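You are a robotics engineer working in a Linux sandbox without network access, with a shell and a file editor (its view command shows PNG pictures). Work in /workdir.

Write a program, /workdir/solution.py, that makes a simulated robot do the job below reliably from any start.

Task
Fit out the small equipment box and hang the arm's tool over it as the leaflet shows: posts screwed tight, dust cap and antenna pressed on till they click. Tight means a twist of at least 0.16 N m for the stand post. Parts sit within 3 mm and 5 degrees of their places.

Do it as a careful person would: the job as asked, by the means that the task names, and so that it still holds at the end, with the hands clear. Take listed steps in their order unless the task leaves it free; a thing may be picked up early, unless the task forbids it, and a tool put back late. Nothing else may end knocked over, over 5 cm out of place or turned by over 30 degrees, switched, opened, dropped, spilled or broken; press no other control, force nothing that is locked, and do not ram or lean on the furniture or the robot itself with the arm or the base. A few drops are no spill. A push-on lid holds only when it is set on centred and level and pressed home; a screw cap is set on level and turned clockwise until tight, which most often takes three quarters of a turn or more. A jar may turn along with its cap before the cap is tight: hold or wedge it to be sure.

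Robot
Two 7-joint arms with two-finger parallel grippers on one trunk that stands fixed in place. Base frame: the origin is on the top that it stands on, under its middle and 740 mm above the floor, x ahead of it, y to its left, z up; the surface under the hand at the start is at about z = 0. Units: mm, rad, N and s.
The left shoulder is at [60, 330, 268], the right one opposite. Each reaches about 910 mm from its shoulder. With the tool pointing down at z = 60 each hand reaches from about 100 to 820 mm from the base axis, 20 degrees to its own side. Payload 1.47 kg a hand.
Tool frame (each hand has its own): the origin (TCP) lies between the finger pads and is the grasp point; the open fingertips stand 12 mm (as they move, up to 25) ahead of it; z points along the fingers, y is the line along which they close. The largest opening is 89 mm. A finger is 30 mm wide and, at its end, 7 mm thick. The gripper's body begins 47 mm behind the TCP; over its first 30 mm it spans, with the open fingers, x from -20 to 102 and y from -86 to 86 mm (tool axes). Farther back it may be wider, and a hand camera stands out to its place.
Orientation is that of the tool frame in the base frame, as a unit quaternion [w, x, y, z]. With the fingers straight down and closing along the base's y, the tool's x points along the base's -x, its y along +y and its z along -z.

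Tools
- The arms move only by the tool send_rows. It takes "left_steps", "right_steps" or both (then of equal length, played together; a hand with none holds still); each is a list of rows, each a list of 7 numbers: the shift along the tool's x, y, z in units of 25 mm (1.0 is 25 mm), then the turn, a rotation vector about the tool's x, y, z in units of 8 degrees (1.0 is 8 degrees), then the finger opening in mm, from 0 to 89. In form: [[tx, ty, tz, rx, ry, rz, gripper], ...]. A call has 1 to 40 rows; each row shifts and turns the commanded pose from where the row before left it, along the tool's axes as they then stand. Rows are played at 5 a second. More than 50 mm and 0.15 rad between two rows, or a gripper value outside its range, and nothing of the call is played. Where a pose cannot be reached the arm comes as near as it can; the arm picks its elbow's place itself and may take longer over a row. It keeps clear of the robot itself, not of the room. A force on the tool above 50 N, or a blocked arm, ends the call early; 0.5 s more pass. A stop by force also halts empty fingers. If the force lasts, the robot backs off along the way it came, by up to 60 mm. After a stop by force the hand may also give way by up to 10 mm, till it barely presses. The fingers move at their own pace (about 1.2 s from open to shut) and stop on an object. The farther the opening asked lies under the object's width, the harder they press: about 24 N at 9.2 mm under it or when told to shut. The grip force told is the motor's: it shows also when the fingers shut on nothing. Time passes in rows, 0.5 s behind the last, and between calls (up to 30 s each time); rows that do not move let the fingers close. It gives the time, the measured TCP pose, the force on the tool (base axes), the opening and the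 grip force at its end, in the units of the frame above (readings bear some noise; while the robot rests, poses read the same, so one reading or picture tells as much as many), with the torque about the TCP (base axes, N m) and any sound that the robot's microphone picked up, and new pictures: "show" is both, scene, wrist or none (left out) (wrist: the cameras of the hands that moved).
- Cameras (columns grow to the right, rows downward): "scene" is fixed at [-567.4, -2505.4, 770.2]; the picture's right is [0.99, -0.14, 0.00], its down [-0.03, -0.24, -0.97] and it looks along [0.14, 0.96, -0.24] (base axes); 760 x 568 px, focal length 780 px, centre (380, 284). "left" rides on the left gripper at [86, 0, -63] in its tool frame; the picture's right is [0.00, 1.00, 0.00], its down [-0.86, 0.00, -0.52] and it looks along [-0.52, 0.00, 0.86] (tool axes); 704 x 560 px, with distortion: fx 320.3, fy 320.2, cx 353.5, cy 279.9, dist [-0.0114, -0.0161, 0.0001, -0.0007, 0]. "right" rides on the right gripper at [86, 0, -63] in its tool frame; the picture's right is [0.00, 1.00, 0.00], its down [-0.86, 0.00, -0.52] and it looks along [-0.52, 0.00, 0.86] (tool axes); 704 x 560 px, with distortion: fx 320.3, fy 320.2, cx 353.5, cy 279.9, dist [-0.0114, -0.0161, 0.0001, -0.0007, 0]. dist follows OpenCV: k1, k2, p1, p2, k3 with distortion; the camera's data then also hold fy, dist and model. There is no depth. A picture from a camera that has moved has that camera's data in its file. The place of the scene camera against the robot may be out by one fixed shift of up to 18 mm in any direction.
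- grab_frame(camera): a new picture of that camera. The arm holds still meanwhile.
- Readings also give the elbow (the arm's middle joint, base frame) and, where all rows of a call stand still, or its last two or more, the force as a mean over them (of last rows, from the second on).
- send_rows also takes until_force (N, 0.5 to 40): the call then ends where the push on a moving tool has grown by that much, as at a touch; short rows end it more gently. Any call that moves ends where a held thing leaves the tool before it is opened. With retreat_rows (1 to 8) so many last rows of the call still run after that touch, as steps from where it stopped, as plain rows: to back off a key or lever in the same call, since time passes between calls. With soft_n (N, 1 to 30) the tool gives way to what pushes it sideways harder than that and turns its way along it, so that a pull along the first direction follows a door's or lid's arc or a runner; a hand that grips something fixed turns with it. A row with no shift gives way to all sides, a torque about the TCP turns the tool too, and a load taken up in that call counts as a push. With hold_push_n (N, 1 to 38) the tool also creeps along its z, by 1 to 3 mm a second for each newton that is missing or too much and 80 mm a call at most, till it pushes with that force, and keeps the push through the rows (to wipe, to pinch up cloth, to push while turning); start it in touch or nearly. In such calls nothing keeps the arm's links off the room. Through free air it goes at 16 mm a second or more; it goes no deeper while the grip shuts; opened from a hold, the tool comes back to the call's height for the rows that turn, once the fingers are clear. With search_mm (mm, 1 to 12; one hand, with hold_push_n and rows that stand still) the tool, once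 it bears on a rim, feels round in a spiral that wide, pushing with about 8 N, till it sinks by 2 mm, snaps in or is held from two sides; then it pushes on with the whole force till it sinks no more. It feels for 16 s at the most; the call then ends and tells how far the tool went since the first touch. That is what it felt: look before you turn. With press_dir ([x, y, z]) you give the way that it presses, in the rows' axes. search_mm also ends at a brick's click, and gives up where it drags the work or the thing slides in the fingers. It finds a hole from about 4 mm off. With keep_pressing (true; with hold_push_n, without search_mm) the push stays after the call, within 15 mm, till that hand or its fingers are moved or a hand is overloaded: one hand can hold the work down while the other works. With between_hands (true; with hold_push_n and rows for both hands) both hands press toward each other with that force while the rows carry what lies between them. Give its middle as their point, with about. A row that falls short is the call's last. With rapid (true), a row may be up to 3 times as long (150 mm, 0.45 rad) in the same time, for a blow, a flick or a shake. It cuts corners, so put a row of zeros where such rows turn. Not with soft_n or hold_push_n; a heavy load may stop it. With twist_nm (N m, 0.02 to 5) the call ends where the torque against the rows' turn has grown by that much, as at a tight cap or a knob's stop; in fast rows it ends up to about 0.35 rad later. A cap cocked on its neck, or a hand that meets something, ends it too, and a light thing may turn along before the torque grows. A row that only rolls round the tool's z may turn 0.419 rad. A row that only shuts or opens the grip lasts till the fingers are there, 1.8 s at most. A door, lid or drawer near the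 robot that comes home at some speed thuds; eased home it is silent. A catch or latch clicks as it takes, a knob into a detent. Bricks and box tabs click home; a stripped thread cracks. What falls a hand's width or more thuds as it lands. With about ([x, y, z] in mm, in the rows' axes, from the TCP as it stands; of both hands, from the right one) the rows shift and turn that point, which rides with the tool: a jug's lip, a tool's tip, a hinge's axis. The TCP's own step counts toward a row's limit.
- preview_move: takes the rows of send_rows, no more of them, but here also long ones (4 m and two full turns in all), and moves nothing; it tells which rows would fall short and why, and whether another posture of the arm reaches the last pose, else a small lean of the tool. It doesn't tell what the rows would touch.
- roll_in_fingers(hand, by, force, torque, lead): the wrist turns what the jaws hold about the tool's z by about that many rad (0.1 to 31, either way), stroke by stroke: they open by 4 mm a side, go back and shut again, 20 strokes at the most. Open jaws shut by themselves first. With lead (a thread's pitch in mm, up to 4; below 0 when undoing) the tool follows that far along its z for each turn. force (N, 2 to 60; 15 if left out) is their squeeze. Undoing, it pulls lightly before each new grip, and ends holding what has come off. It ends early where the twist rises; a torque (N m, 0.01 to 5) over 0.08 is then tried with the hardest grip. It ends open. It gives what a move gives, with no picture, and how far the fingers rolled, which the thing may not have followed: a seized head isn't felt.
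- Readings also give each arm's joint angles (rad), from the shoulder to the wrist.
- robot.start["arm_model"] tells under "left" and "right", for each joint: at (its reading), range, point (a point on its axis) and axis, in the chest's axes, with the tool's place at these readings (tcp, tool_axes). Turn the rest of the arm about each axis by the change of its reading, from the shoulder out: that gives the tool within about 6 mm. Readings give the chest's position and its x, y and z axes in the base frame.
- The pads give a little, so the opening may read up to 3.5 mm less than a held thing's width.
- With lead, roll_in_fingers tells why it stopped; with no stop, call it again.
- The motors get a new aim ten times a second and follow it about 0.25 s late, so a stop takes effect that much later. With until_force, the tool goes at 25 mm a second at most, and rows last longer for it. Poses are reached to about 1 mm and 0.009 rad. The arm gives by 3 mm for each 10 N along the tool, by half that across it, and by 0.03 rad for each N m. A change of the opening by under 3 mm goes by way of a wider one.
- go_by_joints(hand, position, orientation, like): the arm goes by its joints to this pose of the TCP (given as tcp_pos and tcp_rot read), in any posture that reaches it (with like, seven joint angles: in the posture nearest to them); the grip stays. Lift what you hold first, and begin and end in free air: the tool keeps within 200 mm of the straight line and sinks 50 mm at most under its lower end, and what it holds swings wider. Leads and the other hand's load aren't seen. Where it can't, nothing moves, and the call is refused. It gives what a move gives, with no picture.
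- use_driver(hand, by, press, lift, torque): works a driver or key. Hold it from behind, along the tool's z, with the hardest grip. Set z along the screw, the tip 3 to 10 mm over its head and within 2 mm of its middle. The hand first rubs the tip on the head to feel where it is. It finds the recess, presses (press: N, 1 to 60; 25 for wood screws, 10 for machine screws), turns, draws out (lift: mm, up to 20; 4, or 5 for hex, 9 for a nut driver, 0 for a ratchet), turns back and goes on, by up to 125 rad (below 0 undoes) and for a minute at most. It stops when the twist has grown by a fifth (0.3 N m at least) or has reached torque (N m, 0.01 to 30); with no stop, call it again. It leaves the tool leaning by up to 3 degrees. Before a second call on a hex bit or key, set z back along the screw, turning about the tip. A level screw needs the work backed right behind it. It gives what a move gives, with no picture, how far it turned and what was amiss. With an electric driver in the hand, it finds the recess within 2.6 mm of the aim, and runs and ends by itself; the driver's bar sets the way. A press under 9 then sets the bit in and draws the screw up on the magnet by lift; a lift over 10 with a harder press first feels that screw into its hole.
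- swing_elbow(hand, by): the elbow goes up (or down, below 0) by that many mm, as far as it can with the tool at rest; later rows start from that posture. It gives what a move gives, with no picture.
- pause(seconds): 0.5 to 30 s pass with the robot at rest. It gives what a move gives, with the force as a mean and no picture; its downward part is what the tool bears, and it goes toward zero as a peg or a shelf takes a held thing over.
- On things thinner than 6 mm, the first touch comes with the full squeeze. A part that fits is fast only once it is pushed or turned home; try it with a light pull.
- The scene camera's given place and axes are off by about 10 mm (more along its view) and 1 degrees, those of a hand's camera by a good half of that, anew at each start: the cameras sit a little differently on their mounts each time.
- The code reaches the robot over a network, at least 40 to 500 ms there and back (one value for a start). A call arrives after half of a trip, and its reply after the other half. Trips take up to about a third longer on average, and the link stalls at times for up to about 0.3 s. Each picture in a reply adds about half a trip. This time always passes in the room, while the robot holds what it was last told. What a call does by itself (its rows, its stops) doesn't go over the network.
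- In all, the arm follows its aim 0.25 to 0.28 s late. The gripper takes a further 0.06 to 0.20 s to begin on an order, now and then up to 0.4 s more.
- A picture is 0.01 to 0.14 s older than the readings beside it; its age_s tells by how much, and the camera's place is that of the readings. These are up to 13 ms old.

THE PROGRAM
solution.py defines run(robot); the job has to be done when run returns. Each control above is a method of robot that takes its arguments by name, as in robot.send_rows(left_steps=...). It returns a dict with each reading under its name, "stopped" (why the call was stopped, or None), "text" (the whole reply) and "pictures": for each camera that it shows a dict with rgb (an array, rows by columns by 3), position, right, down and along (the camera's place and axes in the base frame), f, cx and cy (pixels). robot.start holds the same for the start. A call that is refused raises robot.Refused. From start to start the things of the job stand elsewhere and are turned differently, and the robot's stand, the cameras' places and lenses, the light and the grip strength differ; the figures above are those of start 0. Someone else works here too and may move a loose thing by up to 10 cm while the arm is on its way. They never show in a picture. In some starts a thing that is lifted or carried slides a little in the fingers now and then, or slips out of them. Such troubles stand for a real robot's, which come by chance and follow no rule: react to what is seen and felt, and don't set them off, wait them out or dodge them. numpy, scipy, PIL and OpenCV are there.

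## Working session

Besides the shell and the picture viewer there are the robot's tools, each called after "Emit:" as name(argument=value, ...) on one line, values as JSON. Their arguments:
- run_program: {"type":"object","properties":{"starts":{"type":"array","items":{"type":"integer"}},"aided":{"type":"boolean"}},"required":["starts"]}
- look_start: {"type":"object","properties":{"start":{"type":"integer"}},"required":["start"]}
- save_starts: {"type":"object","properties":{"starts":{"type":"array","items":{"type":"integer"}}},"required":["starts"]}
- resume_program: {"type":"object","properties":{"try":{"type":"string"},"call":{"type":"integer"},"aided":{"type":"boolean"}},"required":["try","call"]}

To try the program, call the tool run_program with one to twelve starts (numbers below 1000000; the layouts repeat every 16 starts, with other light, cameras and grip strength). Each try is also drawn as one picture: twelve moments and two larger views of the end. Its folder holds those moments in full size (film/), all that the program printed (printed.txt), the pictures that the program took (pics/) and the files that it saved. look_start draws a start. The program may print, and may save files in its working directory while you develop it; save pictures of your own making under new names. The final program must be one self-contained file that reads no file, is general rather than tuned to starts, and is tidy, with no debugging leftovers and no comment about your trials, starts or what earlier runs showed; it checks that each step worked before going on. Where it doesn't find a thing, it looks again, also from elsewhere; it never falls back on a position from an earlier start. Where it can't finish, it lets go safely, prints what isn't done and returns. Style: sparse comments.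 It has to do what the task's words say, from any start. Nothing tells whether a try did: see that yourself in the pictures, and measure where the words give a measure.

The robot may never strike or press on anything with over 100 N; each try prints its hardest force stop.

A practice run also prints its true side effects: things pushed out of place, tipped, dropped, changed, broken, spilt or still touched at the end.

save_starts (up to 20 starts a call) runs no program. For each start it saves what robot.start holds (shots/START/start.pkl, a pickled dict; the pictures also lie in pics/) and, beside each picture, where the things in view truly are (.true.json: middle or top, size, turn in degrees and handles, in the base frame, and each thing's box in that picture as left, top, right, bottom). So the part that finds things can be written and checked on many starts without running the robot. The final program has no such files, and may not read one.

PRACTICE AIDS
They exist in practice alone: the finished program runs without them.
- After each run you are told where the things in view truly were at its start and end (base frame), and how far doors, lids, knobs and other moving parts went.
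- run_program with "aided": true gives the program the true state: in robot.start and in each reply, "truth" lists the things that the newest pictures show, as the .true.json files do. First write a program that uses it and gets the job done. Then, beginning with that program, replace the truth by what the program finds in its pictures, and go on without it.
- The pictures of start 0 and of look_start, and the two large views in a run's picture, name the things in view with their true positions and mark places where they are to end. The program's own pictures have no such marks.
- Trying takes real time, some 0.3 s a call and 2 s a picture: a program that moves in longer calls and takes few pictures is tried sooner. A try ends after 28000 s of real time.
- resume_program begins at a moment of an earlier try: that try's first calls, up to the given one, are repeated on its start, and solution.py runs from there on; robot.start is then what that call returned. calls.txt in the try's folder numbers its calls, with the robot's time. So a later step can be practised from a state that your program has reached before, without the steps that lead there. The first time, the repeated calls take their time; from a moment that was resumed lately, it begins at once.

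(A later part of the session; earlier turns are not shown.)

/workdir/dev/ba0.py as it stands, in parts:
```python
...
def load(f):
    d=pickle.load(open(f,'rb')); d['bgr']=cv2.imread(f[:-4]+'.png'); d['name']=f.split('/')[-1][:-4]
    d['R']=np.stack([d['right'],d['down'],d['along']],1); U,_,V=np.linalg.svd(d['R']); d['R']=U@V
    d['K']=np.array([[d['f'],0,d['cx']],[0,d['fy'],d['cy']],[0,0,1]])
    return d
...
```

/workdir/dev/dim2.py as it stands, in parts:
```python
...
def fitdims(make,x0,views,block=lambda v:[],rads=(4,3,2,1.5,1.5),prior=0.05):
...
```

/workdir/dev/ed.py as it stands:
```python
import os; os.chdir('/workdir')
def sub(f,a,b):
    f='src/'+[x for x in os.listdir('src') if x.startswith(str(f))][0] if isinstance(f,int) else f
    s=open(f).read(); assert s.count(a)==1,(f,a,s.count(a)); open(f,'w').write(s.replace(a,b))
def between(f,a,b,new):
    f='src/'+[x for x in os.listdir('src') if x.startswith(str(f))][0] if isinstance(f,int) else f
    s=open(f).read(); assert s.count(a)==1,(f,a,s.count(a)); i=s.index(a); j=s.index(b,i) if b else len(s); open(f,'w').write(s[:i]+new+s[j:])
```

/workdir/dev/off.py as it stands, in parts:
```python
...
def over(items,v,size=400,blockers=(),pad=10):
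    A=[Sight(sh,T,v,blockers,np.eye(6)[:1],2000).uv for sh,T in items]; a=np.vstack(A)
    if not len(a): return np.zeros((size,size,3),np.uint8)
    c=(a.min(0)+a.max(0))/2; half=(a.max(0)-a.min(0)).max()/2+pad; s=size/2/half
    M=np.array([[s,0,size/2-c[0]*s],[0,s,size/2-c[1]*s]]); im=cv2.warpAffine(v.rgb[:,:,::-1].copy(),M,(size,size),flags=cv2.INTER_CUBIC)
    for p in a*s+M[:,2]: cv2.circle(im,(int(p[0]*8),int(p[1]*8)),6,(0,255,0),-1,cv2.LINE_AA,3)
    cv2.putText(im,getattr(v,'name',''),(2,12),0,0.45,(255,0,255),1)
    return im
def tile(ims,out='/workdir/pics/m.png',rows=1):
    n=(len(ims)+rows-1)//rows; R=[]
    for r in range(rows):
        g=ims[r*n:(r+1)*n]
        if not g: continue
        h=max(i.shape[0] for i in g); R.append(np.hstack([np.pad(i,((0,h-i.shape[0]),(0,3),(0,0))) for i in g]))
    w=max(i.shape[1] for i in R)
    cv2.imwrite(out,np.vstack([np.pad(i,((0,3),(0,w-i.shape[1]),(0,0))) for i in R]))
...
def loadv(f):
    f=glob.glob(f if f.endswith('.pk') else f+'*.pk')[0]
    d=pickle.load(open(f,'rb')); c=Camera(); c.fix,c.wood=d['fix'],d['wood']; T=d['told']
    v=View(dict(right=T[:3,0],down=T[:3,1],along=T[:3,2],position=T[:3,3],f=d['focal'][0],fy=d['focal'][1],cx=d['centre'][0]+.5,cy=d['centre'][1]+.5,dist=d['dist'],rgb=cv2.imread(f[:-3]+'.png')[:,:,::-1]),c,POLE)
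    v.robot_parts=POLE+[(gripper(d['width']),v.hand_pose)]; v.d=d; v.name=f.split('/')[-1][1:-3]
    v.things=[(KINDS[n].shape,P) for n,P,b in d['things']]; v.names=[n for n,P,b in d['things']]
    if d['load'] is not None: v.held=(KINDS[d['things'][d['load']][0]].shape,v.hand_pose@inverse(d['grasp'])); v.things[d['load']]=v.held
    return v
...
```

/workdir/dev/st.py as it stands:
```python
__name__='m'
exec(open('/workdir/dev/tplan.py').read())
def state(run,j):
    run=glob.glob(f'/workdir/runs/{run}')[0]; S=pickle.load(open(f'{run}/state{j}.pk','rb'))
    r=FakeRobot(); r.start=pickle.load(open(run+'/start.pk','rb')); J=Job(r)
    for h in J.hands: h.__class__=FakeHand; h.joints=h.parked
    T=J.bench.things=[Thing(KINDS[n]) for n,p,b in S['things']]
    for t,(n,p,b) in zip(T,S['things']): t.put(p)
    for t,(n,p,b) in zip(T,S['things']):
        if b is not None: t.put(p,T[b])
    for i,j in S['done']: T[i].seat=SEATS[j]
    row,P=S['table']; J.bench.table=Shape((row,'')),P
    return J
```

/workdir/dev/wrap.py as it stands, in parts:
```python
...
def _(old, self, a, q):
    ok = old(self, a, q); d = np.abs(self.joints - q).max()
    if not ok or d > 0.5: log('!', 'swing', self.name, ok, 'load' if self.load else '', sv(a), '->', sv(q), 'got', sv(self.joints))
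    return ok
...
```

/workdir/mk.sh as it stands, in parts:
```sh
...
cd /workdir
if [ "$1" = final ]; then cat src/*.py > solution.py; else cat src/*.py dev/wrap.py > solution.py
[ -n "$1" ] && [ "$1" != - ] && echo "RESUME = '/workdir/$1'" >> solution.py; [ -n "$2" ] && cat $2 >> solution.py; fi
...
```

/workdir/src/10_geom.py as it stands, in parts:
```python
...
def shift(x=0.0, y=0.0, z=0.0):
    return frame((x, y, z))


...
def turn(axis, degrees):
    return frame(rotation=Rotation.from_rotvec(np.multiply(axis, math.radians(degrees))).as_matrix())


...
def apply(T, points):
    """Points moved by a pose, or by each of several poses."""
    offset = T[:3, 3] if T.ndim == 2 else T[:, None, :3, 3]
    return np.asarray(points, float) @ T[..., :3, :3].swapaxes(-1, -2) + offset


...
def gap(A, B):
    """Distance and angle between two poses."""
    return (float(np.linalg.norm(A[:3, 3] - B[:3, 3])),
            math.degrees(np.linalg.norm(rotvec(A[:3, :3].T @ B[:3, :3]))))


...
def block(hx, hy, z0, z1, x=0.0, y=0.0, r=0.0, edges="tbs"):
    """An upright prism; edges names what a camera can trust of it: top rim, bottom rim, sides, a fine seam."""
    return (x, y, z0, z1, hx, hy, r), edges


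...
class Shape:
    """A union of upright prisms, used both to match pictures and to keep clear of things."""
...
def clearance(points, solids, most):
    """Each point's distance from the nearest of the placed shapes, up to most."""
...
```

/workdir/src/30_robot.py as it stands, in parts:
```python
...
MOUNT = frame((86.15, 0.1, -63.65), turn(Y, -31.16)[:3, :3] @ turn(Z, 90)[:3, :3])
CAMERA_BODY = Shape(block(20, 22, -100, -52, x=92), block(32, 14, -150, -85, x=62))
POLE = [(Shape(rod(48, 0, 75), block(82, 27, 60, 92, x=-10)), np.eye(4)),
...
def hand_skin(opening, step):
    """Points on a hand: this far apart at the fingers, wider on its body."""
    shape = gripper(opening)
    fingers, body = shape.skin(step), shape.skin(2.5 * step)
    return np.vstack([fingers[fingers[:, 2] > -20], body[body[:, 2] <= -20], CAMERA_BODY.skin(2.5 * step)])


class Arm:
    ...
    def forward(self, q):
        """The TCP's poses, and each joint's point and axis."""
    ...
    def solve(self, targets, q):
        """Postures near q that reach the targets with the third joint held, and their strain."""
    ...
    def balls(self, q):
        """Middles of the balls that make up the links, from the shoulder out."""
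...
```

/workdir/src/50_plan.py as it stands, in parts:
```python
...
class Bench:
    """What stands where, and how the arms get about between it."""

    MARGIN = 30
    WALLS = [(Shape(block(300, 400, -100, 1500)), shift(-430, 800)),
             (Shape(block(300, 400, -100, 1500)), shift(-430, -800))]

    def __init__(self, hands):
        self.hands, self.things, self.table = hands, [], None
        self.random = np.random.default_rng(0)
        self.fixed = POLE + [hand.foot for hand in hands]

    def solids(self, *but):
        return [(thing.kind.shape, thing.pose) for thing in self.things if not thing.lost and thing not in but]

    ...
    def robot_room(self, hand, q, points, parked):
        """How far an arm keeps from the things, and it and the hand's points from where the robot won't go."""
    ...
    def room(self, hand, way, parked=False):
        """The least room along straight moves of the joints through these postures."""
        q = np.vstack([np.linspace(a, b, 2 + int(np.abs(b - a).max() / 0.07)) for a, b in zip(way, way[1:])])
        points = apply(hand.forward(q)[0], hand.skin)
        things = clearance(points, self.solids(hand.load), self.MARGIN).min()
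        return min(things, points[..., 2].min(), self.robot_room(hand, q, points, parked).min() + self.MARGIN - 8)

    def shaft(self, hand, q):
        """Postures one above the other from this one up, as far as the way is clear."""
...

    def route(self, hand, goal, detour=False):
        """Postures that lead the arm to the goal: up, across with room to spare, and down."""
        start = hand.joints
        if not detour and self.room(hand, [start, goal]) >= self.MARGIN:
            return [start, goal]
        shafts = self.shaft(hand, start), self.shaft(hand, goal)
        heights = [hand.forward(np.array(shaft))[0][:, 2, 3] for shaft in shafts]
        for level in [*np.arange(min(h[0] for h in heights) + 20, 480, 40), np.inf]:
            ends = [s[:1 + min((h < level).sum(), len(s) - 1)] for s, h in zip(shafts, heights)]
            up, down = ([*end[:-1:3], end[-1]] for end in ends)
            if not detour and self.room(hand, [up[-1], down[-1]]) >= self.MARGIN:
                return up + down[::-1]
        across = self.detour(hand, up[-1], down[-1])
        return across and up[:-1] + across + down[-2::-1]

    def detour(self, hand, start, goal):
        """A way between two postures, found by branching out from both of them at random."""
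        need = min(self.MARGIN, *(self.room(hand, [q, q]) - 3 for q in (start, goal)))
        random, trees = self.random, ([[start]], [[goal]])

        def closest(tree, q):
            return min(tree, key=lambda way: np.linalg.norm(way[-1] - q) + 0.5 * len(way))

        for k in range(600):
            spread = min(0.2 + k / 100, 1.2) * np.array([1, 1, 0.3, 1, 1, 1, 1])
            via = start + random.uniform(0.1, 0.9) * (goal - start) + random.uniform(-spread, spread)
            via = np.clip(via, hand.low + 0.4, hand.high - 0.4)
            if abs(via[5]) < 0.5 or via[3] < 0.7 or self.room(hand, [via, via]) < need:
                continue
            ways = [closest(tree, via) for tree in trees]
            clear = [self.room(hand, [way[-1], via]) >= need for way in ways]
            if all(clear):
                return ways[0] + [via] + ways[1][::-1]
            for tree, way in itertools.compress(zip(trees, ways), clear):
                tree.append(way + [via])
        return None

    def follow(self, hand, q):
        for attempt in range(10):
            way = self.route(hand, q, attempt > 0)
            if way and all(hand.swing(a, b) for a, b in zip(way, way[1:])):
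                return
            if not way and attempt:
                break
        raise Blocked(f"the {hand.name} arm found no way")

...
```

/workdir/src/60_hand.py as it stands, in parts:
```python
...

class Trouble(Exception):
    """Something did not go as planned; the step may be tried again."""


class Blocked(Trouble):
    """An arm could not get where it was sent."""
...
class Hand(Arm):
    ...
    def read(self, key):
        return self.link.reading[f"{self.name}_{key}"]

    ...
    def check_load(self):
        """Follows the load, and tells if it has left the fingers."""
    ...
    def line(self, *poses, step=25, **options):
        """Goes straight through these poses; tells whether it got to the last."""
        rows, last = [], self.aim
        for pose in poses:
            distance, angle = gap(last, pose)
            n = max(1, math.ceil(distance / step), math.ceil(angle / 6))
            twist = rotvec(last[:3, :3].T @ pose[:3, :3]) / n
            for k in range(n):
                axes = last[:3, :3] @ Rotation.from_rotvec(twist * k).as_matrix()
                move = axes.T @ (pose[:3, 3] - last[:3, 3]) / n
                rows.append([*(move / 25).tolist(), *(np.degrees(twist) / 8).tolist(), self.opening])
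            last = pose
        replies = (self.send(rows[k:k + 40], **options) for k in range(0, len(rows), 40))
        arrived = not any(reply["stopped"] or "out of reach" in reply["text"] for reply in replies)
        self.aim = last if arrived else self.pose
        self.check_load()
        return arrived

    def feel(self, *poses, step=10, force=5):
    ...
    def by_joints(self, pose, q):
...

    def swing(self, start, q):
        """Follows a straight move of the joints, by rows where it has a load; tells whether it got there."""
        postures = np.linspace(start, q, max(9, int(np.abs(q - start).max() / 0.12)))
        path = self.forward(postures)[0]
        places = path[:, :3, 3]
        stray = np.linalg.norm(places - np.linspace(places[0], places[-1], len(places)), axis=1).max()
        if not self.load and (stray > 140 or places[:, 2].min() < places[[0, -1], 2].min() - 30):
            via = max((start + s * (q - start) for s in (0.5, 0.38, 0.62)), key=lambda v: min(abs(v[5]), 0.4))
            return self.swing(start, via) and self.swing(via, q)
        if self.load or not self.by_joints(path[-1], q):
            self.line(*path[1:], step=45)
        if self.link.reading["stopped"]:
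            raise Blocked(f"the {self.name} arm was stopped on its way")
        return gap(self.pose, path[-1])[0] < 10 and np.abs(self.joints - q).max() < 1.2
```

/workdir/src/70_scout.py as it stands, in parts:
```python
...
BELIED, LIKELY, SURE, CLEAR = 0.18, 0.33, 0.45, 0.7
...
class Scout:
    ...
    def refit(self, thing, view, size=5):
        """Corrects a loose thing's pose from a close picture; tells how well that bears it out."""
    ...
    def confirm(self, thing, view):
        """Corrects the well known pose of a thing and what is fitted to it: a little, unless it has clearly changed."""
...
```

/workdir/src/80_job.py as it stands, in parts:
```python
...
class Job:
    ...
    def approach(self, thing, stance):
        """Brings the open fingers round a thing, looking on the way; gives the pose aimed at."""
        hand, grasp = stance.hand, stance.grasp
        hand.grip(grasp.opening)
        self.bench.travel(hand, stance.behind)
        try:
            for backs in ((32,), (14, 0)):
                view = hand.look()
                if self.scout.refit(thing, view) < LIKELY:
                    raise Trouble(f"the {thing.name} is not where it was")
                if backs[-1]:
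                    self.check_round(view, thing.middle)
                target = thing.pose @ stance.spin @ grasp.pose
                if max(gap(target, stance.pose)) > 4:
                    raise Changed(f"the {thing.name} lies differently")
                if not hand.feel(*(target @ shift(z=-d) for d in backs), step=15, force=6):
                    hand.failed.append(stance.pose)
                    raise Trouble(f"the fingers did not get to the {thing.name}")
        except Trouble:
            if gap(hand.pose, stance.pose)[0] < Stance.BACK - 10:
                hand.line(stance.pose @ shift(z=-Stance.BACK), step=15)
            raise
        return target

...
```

View /workdir/pics/m.png

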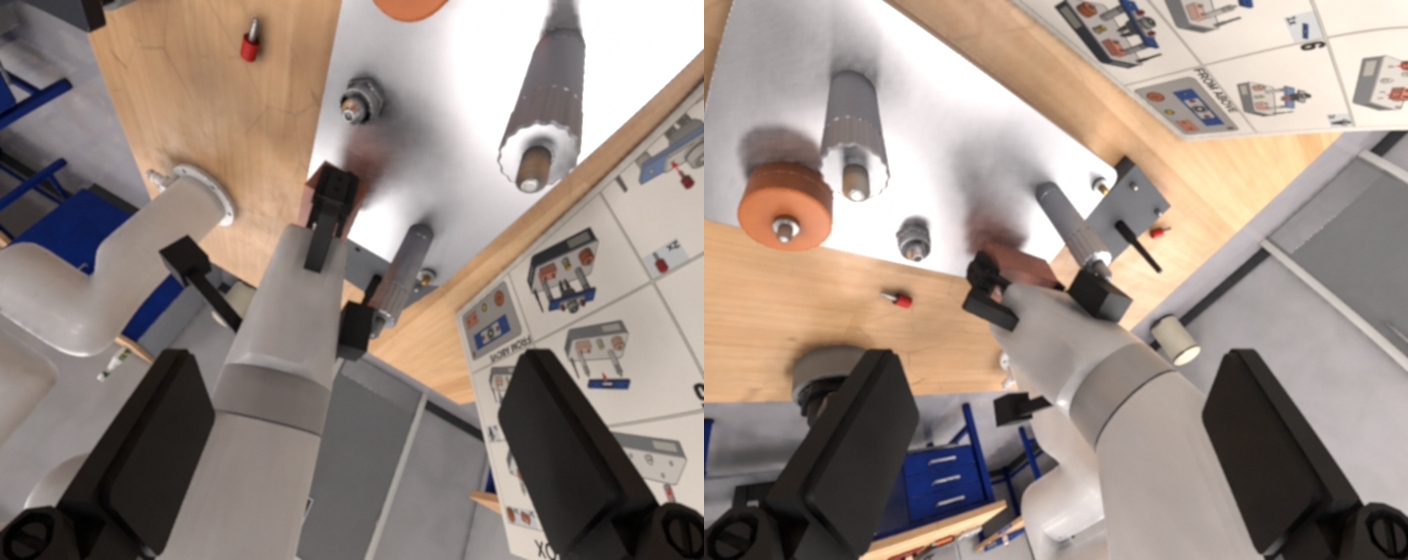

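```bash
cd /workdir && export OMP_NUM_THREADS=1 OPENBLAS_NUM_THREADS=1 && cat > /tmp/a.py <<'E'
exec(open('/workdir/dev/dim2.py').read())
V=[]
for n,P in pickle.load(open('runs/026_start7/out.pk','rb')):
    v=loadv('/workdir/runs/026_start7/v'+n); v.P=P; v.robot_parts=[]; V.append(v)
fix=pickle.load(open('runs/023_start0/stateS.pk','rb'))['cams'][1][0]
for n,P,q,w in pickle.load(open('runs/025_start0/out.pk','rb'))[:1]:
    v=loadv('/workdir/runs/025_start0/v'+n); v.camera.fix=fix; v.P=P; v.robot_parts=[]; V.append(v)
def make(v,a=0,x=-50,hx=14,hy=16,hz=16,z=-115): return [(Shape(block(hx,hy,-hz,hz)),v.P@shift(x,0,z)@turn(Y,a))]
mk=fitdims(make,dict(a=0,x=-50,hx=14,hy=16,hz=16,z=-115),V,rads=(8,6,5,4,3,2))
ims=[]
for v in V:
    v.rgb=np.uint8(255*(v.rgb/255)**0.5); ims.append(over(mk(v),v,400,pad=30))
tile(ims)
E
python /tmp/a.py
```

```text
{'a': 4.06, 'x': -49.2, 'hx': 11.91, 'hy': 28.14, 'hz': 17.53, 'z': -112.06} med 0.53
```

View /workdir/pics/m.png

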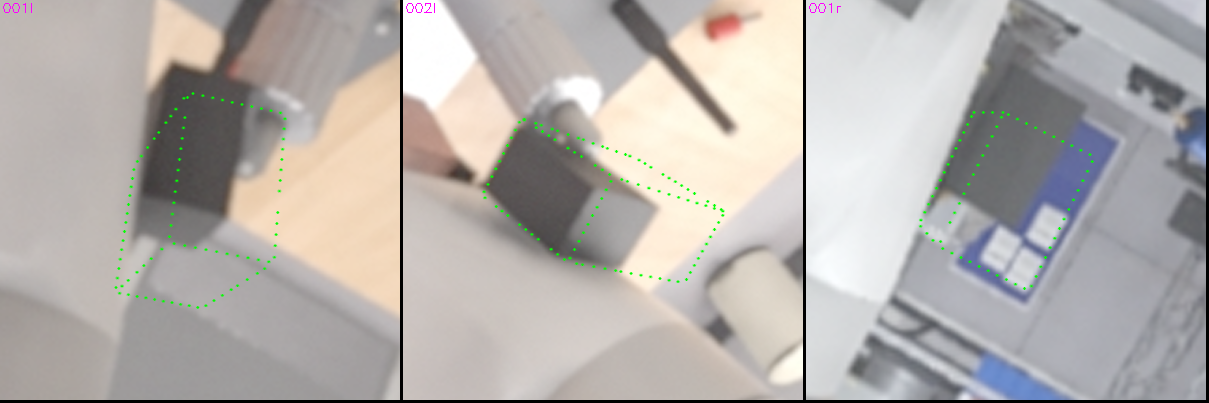

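```bash
cd /workdir && export OMP_NUM_THREADS=1 OPENBLAS_NUM_THREADS=1 && sed -i 's/dict(a=0,x=-50,hx=14,hy=16,hz=16,z=-115),V,rads=(8,6,5,4,3,2)/dict(a=0,x=-43,hx=11,hy=15,hz=17,z=-98),V,rads=(4,3,3,2,2)/' /tmp/a.py && python /tmp/a.py
```

```text
{'a': 0.37, 'x': -43.54, 'hx': 10.8, 'hy': 15.74, 'hz': 17.62, 'z': -100.17} med 0.32
```

View /workdir/pics/m.png

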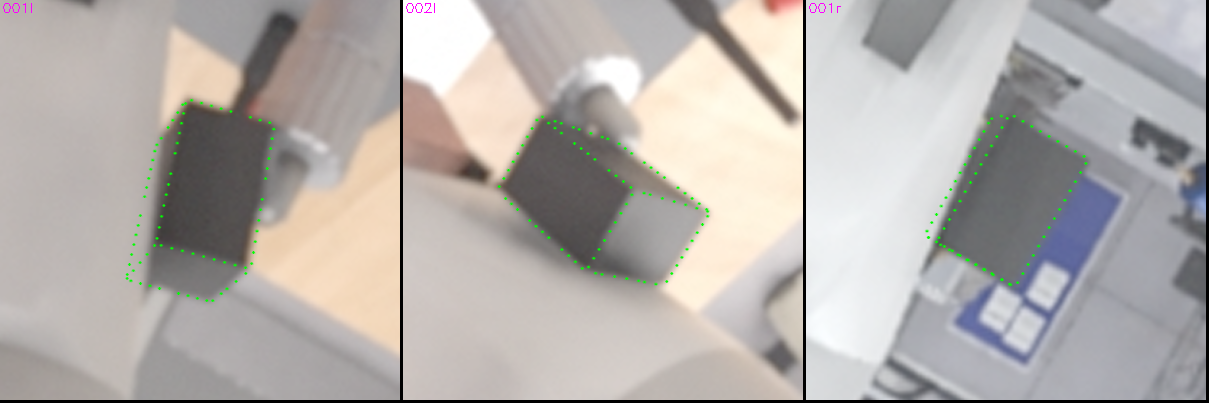

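```bash
cd /workdir && export OMP_NUM_THREADS=1 OPENBLAS_NUM_THREADS=1 && cat > /tmp/e.py <<'E'
exec(open('/workdir/dev/ed.py').read())
sub(30,'''CAMERA_BODY = Shape(block(20, 22, -100, -52, x=92), block(32, 14, -150, -85, x=62))''',
'''# what stands out from a gripper: the camera, its bracket, a housing opposite, and a plug
FITTINGS = Shape(block(20, 22, -100, -52, x=92), block(32, 14, -150, -85, x=62),
                 block(12, 17, -119, -81, x=-44), block(12, 13, -175, -150, y=50))''')
s=open('src/30_robot.py').read().replace('CAMERA_BODY','FITTINGS'); open('src/30_robot.py','w').write(s)
between(60,'''    def swing(self, start, q):''',None,'''    def swing(self, start, q, stride=math.inf):
        """Follows a straight move of the joints, in parts where the arm would stray; tells whether it got there."""
        if self.load:
            stride = min(stride, 0.9 if min(start[5], q[5]) > 0.5 else HOP)
        path = self.forward(np.linspace(start, q, 9))[0]
        places, size = path[:, :3, 3], np.abs(q - start).max()
        stray = np.linalg.norm(places - np.linspace(places[0], places[-1], 9), axis=1).max()
        whole = size < stride and stray < 140 and places[:, 2].min() > places[[0, -1], 2].min() - 30
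        if not (whole and self.by_joints(path[-1], q)):
            if size > HOP:
                via = max((start + s * (q - start) for s in (0.5, 0.4, 0.6)), key=lambda v: min(abs(v[5]), 0.4))
                return self.swing(start, via) and self.swing(via, q)
            self.line(*path[2::2])
        self.check_load()
        if self.link.reading["stopped"]:
            raise Blocked(f"the {self.name} arm was stopped on its way")
        return gap(self.pose, path[-1])[0] < 10 and np.abs(self.joints - q).max() < 1.2
''')
sub(60,'''    def swing(self, start, q, stride=math.inf):
        """Follows a straight move of the joints, in parts where the arm would stray; tells whether it got there."""
        if self.load:
            stride = min(stride, 0.9 if min(start[5], q[5]) > 0.5 else HOP)
''','''    def swing(self, start, q):
        """Follows a straight move of the joints, in parts where the arm would stray; tells whether it got there."""
        stride = math.inf if not self.load else 3 * HOP if min(start[5], q[5]) > 0.5 else HOP
''')
sub(60,'''class Trouble(Exception):''','''HOP = 0.4  # rad; with a load, longer moves by the joints are refused where the wrist is nearly straight


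class Trouble(Exception):''')
sub(60,'''        self.check_load()
        if self.link.reading["stopped"]:
            raise''','''        stopped = self.link.reading["stopped"]
        self.check_load()
        if stopped:
            raise''')
sub(50,'''    WALLS = [(Shape(block(300, 400, -100, 1500)), shift(-430, 800)),
             (Shape(block(300, 400, -100, 1500)), shift(-430, -800))]
''','''    WALLS = [(Shape(block(300, 400, -100, 1500)), shift(x, side * y))
             for x, y in ((-430, 800), (-150, 1170)) for side in (1, -1)]
''')
between(50,'''    def route(self, hand, goal''','''    def detour(''','''    def route(self, hand, goal, detour=False):
        """Postures that lead the arm to the goal: up, across with room to spare, and down."""
        start = hand.joints
        if not detour and self.room(hand, [start, goal]) >= self.MARGIN:
            return [start, goal]
        shafts = self.shaft(hand, start), self.shaft(hand, goal)
        heights = [hand.forward(np.array(shaft))[0][:, 2, 3] for shaft in shafts]
        levels = [*np.arange(min(h[0] for h in heights) + 20, 480, 40), np.inf]
        for level in [self.random.choice(levels)] if detour else levels:
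            ends = [s[:1 + min((h < level).sum(), len(s) - 1)] for s, h in zip(shafts, heights)]
            up, down = ([*end[:-1:3], end[-1]] for end in ends)
            if not detour and self.room(hand, [up[-1], down[-1]]) >= self.MARGIN:
                return up + down[::-1]
        across = self.detour(hand, up[-1], down[-1])
        return across and up[:-1] + across + down[-2::-1]

''')
sub(50,'''        for attempt in range(10):
            way = self.route(hand, q, attempt > 0)
            if way and all(hand.swing(a, b) for a, b in zip(way, way[1:])):
                return
            if not way and attempt:
                break
''','''        for attempt in range(8):
            way = self.route(hand, q, attempt > 0)
            if way and all(hand.swing(a, b) for a, b in zip(way, way[1:])):
                return
            if not way and attempt > 1:
                break
''')
sub(80,'''                if self.scout.refit(thing, view) < LIKELY:
                    raise''','''                known = thing.base and self.scout.confirm(thing.base, view)
                if self.scout.refit(thing, view) < (BELIED + 0.05 if known else LIKELY):
                    raise''')
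sub('dev/wrap.py',"if not ok or d > 0.5:","if not ok or d > 0.6:")
E
python /tmp/e.py; cat > /tmp/a.py <<'E'
exec(open('/workdir/dev/st.py').read())
J=state('023_start6',5); l,h=J.hands; l.joints=l.parked
P=h.forward(np.array([[2.1,-0.1,-0.6,2.1,0.1,0.9,2.5]]))[0]; P[0,:3,3]=(68.4,156.4,261.7)
(q,),_=h.solve(P,np.array([2.1,-0.1,-0.6,2.1,0.1,0.9,2.5])); print(q, l.parked)
body=l.body(tuple(l.parked)); b=h.balls(q[None])[0]
print((clearance(b,body,300)-h.GIRTHS).round()); pts=apply(P[0],hand_skin(24,10)); c=clearance(pts,body,300); print(c.min(),hand_skin(24,10)[c.argmin()],pts[c.argmin()])
print(b[-6:].round(), l.balls(l.parked[None])[0][:7].round())
E
python /tmp/a.py; grep -B12 "#293" runs/023_start6/log.txt | grep "go_b" | cut -c1-100
```

```text
[ 2.13 -0.15 -0.6   2.16  0.05  0.88  2.56] [-0.52 -0.3   0.    1.85 -0.    1.59 -1.57]
[248. 248. 248. 248. 248. 248. 248. 254. 254. 254. 254. 213. 174. 157.  91.  95.]
49.39425917548219 [-13.   -61.12 -27.08] [118.68 190.95 291.97]
[[ 92. -86. 537.]
 [ 91. -30. 510.]
 [125.  23. 478.]
 [ 56.  27. 488.]
 [ 97.  99. 500.]
 [ 92. 110. 453.]] [[ 85. 287. 268.]
 [ 35. 373. 268.]
 [ 38. 317. 352.]
 [ 19. 306. 422.]
 [  0. 295. 492.]
 [ 49. 277. 563.]
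 [  9. 346. 563.]]
. #281 go_b l t820 (390.8 519.3 400.2) F(0.1 0.1 0.9) w18.8 
. #282 go_b r t823 (442.4 -120.6 314.6) F(-0.1 -0.3 0.4) w35.0 
. #283 go_b r t826 (78.7 131.5 226) F(-0.2 0.2 0.3) w35.0 
. #284 go_b r t828 (79.7 132.2 106.4) F(0.2 -0.7 -0.6) w35.0 
```

```bash
cd /workdir && export OMP_NUM_THREADS=1 OPENBLAS_NUM_THREADS=1 && cat > /tmp/e.py <<'E'
exec(open('/workdir/dev/ed.py').read())
sub(50,'''        return min(things, points[..., 2].min(), self.robot_room(hand, q, points, parked).min() + self.MARGIN - 8)
''','''        spare = self.robot_room(hand, q, points, parked).min()
        return min(things, points[..., 2].min(), self.MARGIN * (spare - 2) / 6)
''')
E
python /tmp/e.py; (timeout 500 python dev/tplan.py 6 0 1 2 3 4 5 > /tmp/o1 2>&1 & timeout 500 python dev/tplan.py 7 8 10 11 12 13 14 15 > /tmp/o2 2>&1; wait); cat /tmp/o1 /tmp/o2
```

```text
6 pin r t90 w16 5+6+0 r[3, 4, 2] 11s/0s VIA | built from 30s | oblo r t15 w45 2+6+0 r[6, 9, 2] 5s/1s VIA | pin r t90 w16 4+0+4 r[2, 8, 6] 7s/1s VIA | pin l t90 w41 14+16+1 r[6, 4, 2] 8s/0s VIA | pin r t90 w16 5+3+4 r[5, 4, 3] 1s/0s 63s
0 built from 11s | oblo l t0 w77 3+7+0 r[5, 7, 3] 3s/1s | pin r t90 w16 5+4+7 r[2, 5, 3] 25s/0s | pin r t90 w16 5+9+2 r[5, 5, 3] flip 5s/0s 50s
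1 built from 16s | pin r t90 w16 5+0+7 r[2, 5, 3] 2s/0s | pin r t90 w42 12+8+1 r[8, 10, 2] flip 8s/2s VIA 36s
2 built from 1s 7s
3 built from 1s | oblo r t30 w45 5+3+2 r[2, 4, 3] 3s/0s | pin r t90 w16 3+1+2 r[2, 9, 5] 28s/1s VIA | pin r t90 w16 5+3+2 r[3, 5, 3] 0s/0s 40s
4 built from 1s | pin r t90 w16 4+4+2 r[7, 8, 3] 0s/1s 10s
5 built from 10s | pin r t120 w16 11+4+1 r[2, 2, 2] 4s/0s VIA 22s
7 built from 1s | oblo r t15 w77 4+6+1 r[4, 4, 3] flip 3s/0s | cap l t30 w25 4+7+1 r[2, 2, 3] 11s/0s 21s
8 built from 9s | oblo r t30 w77 7+2+2 r[2, 7, 3] 3s/0s | pin l t90 w16 4+1+1 r[3, 7, 3] 0s/1s | pin r t30 w16 8+5+1 r[10, 12, 2] flip 3s/2s VIA 23s
10 pin r t90 w41 12+1+1 r[3, 4, 2] 11s/0s VIA | built from 11s | oblo r t30 w45 5+2+0 r[4, 4, 2] 19s/0s VIA | pin r t90 w16 3+0+2 r[2, 6, 3] 9s/0s VIA 45s
11 built from 22s | oblo r t30 w45 5+8+3 r[3, 4, 3] 13s/0s | pin r t105 w16 6+5+1 r[3, 6, 2] 2s/0s VIA 45s
12 built from 24s | roun r t0 w50 1+3+0 r[8, 10, 3] 2s/1s | pin l t90 w16 7+8+1 r[3, 5, 3] 16s/0s | pin r t90 w41 10+4+1 r[2, 4, 2] 2s/0s VIA 48s
13 built from 1s | oblo l t0 w45 1+7+2 r[2, 7, 6] 9s/1s VIA | pin l t90 w16 5+5+1 r[7, 5, 3] 0s/0s 16s
14 built from 8s | oblo l t30 w77 7+2+1 r[3, 4, 3] 6s/0s | pin r t90 w16 4+0+3 r[3, 6, 3] 11s/0s VIA | pin r t90 w41 10+3+0 r[5, 9, 2] 1s/0s VIA 36s
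15 pin r t90 w41 10+1+0 r[3, 4, 2] 16s/0s VIA | built from 17s 22s
```

```bash
cd /workdir; ls; wc -l src/*; cat mk.sh; cat lg.sh; cat dev/wrap.py
```

```text
dev
lg.sh
mk.sh
pics
runs
shots
solution.py
src
start0
  215 src/10_geom.py
   89 src/20_models.py
  126 src/30_robot.py
  277 src/40_vision.py
  113 src/45_find.py
  313 src/50_plan.py
  190 src/60_hand.py
  210 src/70_scout.py
  306 src/80_job.py
 1839 total
#!/bin/bash
# mk.sh [final | RESUME_STATE [extra.py]]
cd /workdir
if [ "$1" = final ]; then cat src/*.py > solution.py; else cat src/*.py dev/wrap.py > solution.py
[ -n "$1" ] && [ "$1" != - ] && echo "RESUME = '/workdir/$1'" >> solution.py; [ -n "$2" ] && cat $2 >> solution.py; fi
python -c "import ast;ast.parse(open('/workdir/solution.py').read())" && wc -l solution.py
#!/bin/bash
# lg.sh RUN [marks] [width]
for g in /workdir/runs/$1*/log.txt; do echo "== $(basename $(dirname $g))"; grep "^[${2:-!+}]\|TRUE!" $g | awk '/REFUSED/{n++; if(n>1) next} !/REFUSED|found no way/{if(n>1) print "  (" n " refusals)"; n=0} /found no way$/{next} {print}' | cut -c1-${3:-160} | head -${4:-60}; done


# ======== development wrapper
import pickle, time, traceback, os
np.set_printoptions(suppress=True, precision=1, linewidth=250)
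def log(*a, end='\n'):
    with open('log.txt', 'a') as f: f.write(' '.join(str(x) for x in a) + end)
def sv(v): return '(' + ' '.join(f'{x:.1f}'.replace('-0.0', '0').replace('.0', '') for x in v) + ')'
def ps(T):
    return 'None' if T is None else f"{sv(T[:3,3])} y{heading(T[:3,0]):.0f} l{lean(T):.0f}"
def dif(A, B):
    r = np.degrees(rotvec(B[:3,:3]@A[:3,:3].T))
    return sv(B[:3,3]-A[:3,3]) + ('/' + sv(r) if np.abs(r).max() > 0.25 else '')
class Spy:
    def __init__(s, robot): s.r = robot; s.start = robot.start; s.Refused = robot.Refused; s.n = OFFSET; s.truth = None; s.pics = 0; s.clock = 0
    def __getattr__(s, name):
        def f(**k):
            s.n += 1
            h = k.get('hand') or k.get('camera') or ('left' if 'left_steps' in k else 'right')
            try: r = getattr(s.r, name)(**k)
            except s.r.Refused as e:
                s.n -= 1; log(f'! #{s.n} {name} {h} REFUSED {str(e)[:20]}', sv(k.get('position', [])), sv(k.get('like', [])), 'from', sv(JOB[0].link.reading[h + '_joint angles'])); raise
            if r.get('truth'): s.truth = r['truth']
            if name in ('grab_frame', 'preview_move'): return r
            s.clock = r['clock']
            extra = [l[:130] for l in r['text'].split('\n') if l and not l.startswith(('left_', 'right_', 'clock', 'chest', 'head', 'left joints', 'right joints'))]
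            if r['stopped'] and not any(r['stopped'][:40] in l for l in extra): extra.append('STOP:' + r['stopped'][:130])
            extra = ['TOUCH' if 'as much as was asked' in l else l for l in extra]
            opts = {a: b for a, b in k.items() if a in ('hold_push_n', 'search_mm', 'by', 'twist_nm')}
            odd = name == 'go_by_joints' and np.abs(np.subtract(r[h+'_joint angles'], k['like'])).max() > 0.6
            mark = '!' if 'search_mm' in k or odd or any(w in ' '.join(extra) for w in ('reach', 'blocked', 'force', 'left the', 'thud', 'pop', 'crack')) else '-' if extra or opts else '.'
            log(f"{mark} #{s.n} {name[:4]} {h[0]} t{r['clock']:.0f} {sv(r[h+'_tcp_pos'])} F{sv(r[h+'_wrist_force'])} w{r[h+'_grip_width']}", opts or '', *extra,
                *(['q', sv(r[h+'_joint angles']), sv(k['like'])] if odd else []))
            return r
        return f
def patch(cls, name):
    def deco(g):
        old = getattr(cls, name)
        setattr(cls, name, lambda self, *a, **k: g(old, self, *a, **k))
    return deco
def dump_things(T): return [(t.name, None if t.local is None else t.pose, t.base and T.index(t.base)) for t in T]
@patch(Hand, 'look')
def _(old, self):
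    v = old(self); r = self.link.robot; r.pics += 1; v.name = f'{r.pics:03d}{self.name[0]}'
    cv2.imwrite(f'v{v.name}.png', v.rgb[:, :, ::-1]); T = JOB[0].bench.things
    pickle.dump(dict(told=v.told, focal=v.focal, centre=v.centre, dist=v.dist, width=self.width, fix=self.camera.fix, wood=self.camera.wood, truth=r.truth, pose=self.pose, aim=self.aim,
                     load=self.load and T.index(self.load), grasp=self.load and self.grasp.pose, things=dump_things(T)), open(f'v{v.name}.pk', 'wb'))
    return v
def true_error(thing):
    tr = [t for t in JOB[0].link.robot.truth or [] if t['name'].endswith(thing.name)]
    if not tr or thing.lost: return ''
    t = min(tr, key=lambda t: np.linalg.norm(t['centre'] - thing.middle)); e = t['centre'] - thing.middle
    return f"{'TRUE!' if np.abs(e).max() > 2.2 else 'true'}{sv(e)}" + (f" y{t['yaw']:.0f}" if thing.kind.symmetry else '') + (f" tilt{t['tilt']}" if t['tilt'] else '')
@patch(Hand, 'swing')
def _(old, self, a, q):
    ok = old(self, a, q); d = np.abs(self.joints - q).max()
    if not ok or d > 0.6: log('!', 'swing', self.name, ok, 'load' if self.load else '', sv(a), '->', sv(q), 'got', sv(self.joints))
    return ok
@patch(Scout, 'refit')
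def _(old, self, thing, view, *a):
    before = thing.pose; s = old(self, thing, view, *a)
    log('!' if s < SURE - .05 or gap(before, thing.pose)[0] > 2 else '-', f'{view.name} refit {thing.name} {s:.2f} by {dif(before, thing.pose)} {true_error(thing)}'); return s
@patch(Scout, 'confirm')
def _(old, self, thing, view):
    before = thing.pose; s = old(self, thing, view)
    log('!' if not s or gap(before, thing.pose)[0] > 1.5 else '.', f'{view.name} confirm {thing.name} {s} by {dif(before, thing.pose)} {true_error(thing)}'); return s
@patch(Scout, 'seated')
def _(old, self, thing, pose, views):
    s = old(self, thing, pose, views)
    log('-' if s else '!', f'{views[0].name} seated {thing.name} {s} {match(thing.kind.shape, thing.pose, views, self.bench.solids(thing))[0]:.2f} {dif(pose, thing.pose)} {true_error(thing)}'); return s
@patch(Scout, 'refit_load')
def _(old, self, hand, view):
    g = hand.grasp.pose; s = old(self, hand, view); now = inverse(hand.grasp.pose); m = hand.load.kind.shape.middle; d = apply(now, m) - apply(inverse(g), m)
    log('!' if np.abs(d).max() > 1.5 or gap(g, hand.grasp.pose)[1] > 1 or s < LIKELY else '-', f'{view.name} inhand {s:.2f} (was {match(hand.load.kind.shape, view.hand_pose @ inverse(g), [view], [])[0]:.2f}) {sv(d)}/{np.degrees(rotvec(now[:3,:3] @ g[:3,:3]))[1]:.1f} {true_error(hand.load)}'); return s
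@patch(Scout, 'candidates')
def _(old, self, thing, votes):
    thing.scores = []
    for c in old(self, thing, votes): thing.scores.append(round(float(c[0]), 2)); yield c
@patch(Scout, 'locate')
def _(old, self, thing, votes):
    t = time.process_time(); again = thing.local is not None; old(self, thing, votes)
    log('!' if again or max(thing.scores) < SURE else '.', f'locate {thing.name} {thing.scores}', 'LOST' if thing.lost else ps(thing.pose), thing.base.name if thing.base else '', true_error(thing) if again else '', f'{time.process_time()-t:.0f}s')
@patch(Job, 'carry')
def _(old, self, thing, p, seat=None):
    log('+', f'carry {thing.name} {ps(thing.pose)} {p.take.hand.name} tilt {180-lean(p.take.grasp.pose):.0f} w{p.take.grasp.width} cost {p.take.grasp.cost:.1f}+{p.take.cost:.1f}+{p.leave.cost:.1f}', '' if seat else f'VIA {ps(p.goal)}', 'flip' * int(min(p.take.at[5], p.leave.at[5]) < 0), f'#{self.link.robot.n} cpu {time.process_time():.0f}')
    return old(self, thing, p, seat)
@patch(Scout, 'take_stock')
def _(old, self):
    if os.path.exists(RESUME):
        S = pickle.load(open(RESUME, 'rb'))
        for h, (fix, wood) in zip(self.hands, S['cams']): h.camera.fix, h.camera.wood = fix, wood; h.opening = h.width
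        T = self.bench.things = [Thing(KINDS[n]) for n, p, b in S['things']]
        for t, (n, p, b) in zip(T, S['things']): t.put(p)
        for t, (n, p, b) in zip(T, S['things']):
            if b is not None: t.put(p, T[b])
        row, P = S.get('table') or ((0, 0, -900, 900, 300, 400, 0), shift(350)); self.bench.table = Shape((row, '')), P
        for i, j in S['done']: T[i].seat = SEATS[j]
        return
    old(self); save('S')
@patch(Job, 'free_pins')
def _(old, self):
    if not RESUME or RESUME.endswith('S.pk'): old(self)
def save(j):
    J = JOB[0]; T = J.bench.things
    pickle.dump(dict(call=J.link.robot.n, table=(J.bench.table[0].rows[0], J.bench.table[1]), cams=[(h.camera.fix, h.camera.wood) for h in J.hands], things=dump_things(T), done=[(i, SEATS.index(t.seat)) for i, t in enumerate(T) if t.seat]), open(f'state{j}.pk', 'wb'))
    log('.', f'STEP {j} after call #{J.link.robot.n}')
@patch(Job, 'fit')
def _(old, self, seat):
    save(SEATS.index(seat)); return old(self, seat)
for _cls in (Trouble, Hopeless):
    def _tinit(self, *a): log('! TROUBLE', type(self).__name__, *a); Exception.__init__(self, *a)
    _cls.__init__ = _tinit
@patch(Job, '__init__')
def _(old, self, robot):
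    JOB[:] = [self]; old(self, robot)
@patch(Job, 'finish')
def _(old, self):
    save('E'); old(self); log('+ OPEN', [s.name for s in self.bench.open_seats()])
JOB, RESUME, OFFSET = [], '', 0
_run = run
def run(robot):
    global OFFSET
    t = time.time()
    if RESUME: OFFSET = pickle.load(open(RESUME, 'rb')).get('call', 0)
    if 'arm_model' not in robot.start: robot.start['arm_model'] = pickle.load(open(os.path.dirname(RESUME) + '/start.pk', 'rb'))['arm_model']
    pickle.dump({k: v for k, v in robot.start.items() if k != 'pictures'}, open('start.pk', 'wb'))
    spy = Spy(robot)
    try: _run(spy)
    except BaseException: log('! CRASH', ' | '.join(traceback.format_exc().split('\n')[-8:])); print(traceback.format_exc()[-300:])
    log(f'+ END sim {spy.clock:.0f}s real {time.time()-t:.0f}s cpu {time.process_time():.0f}s calls {spy.n} pics {spy.pics}')
def watchdog(seconds=2400):
    import signal, threading
    def late():
        log('! WATCHDOG'); os._exit(3)
    t = threading.Timer(seconds, late); t.daemon = True; t.start()
_wrapped = run
def run(robot):
    watchdog(); _wrapped(robot)
```

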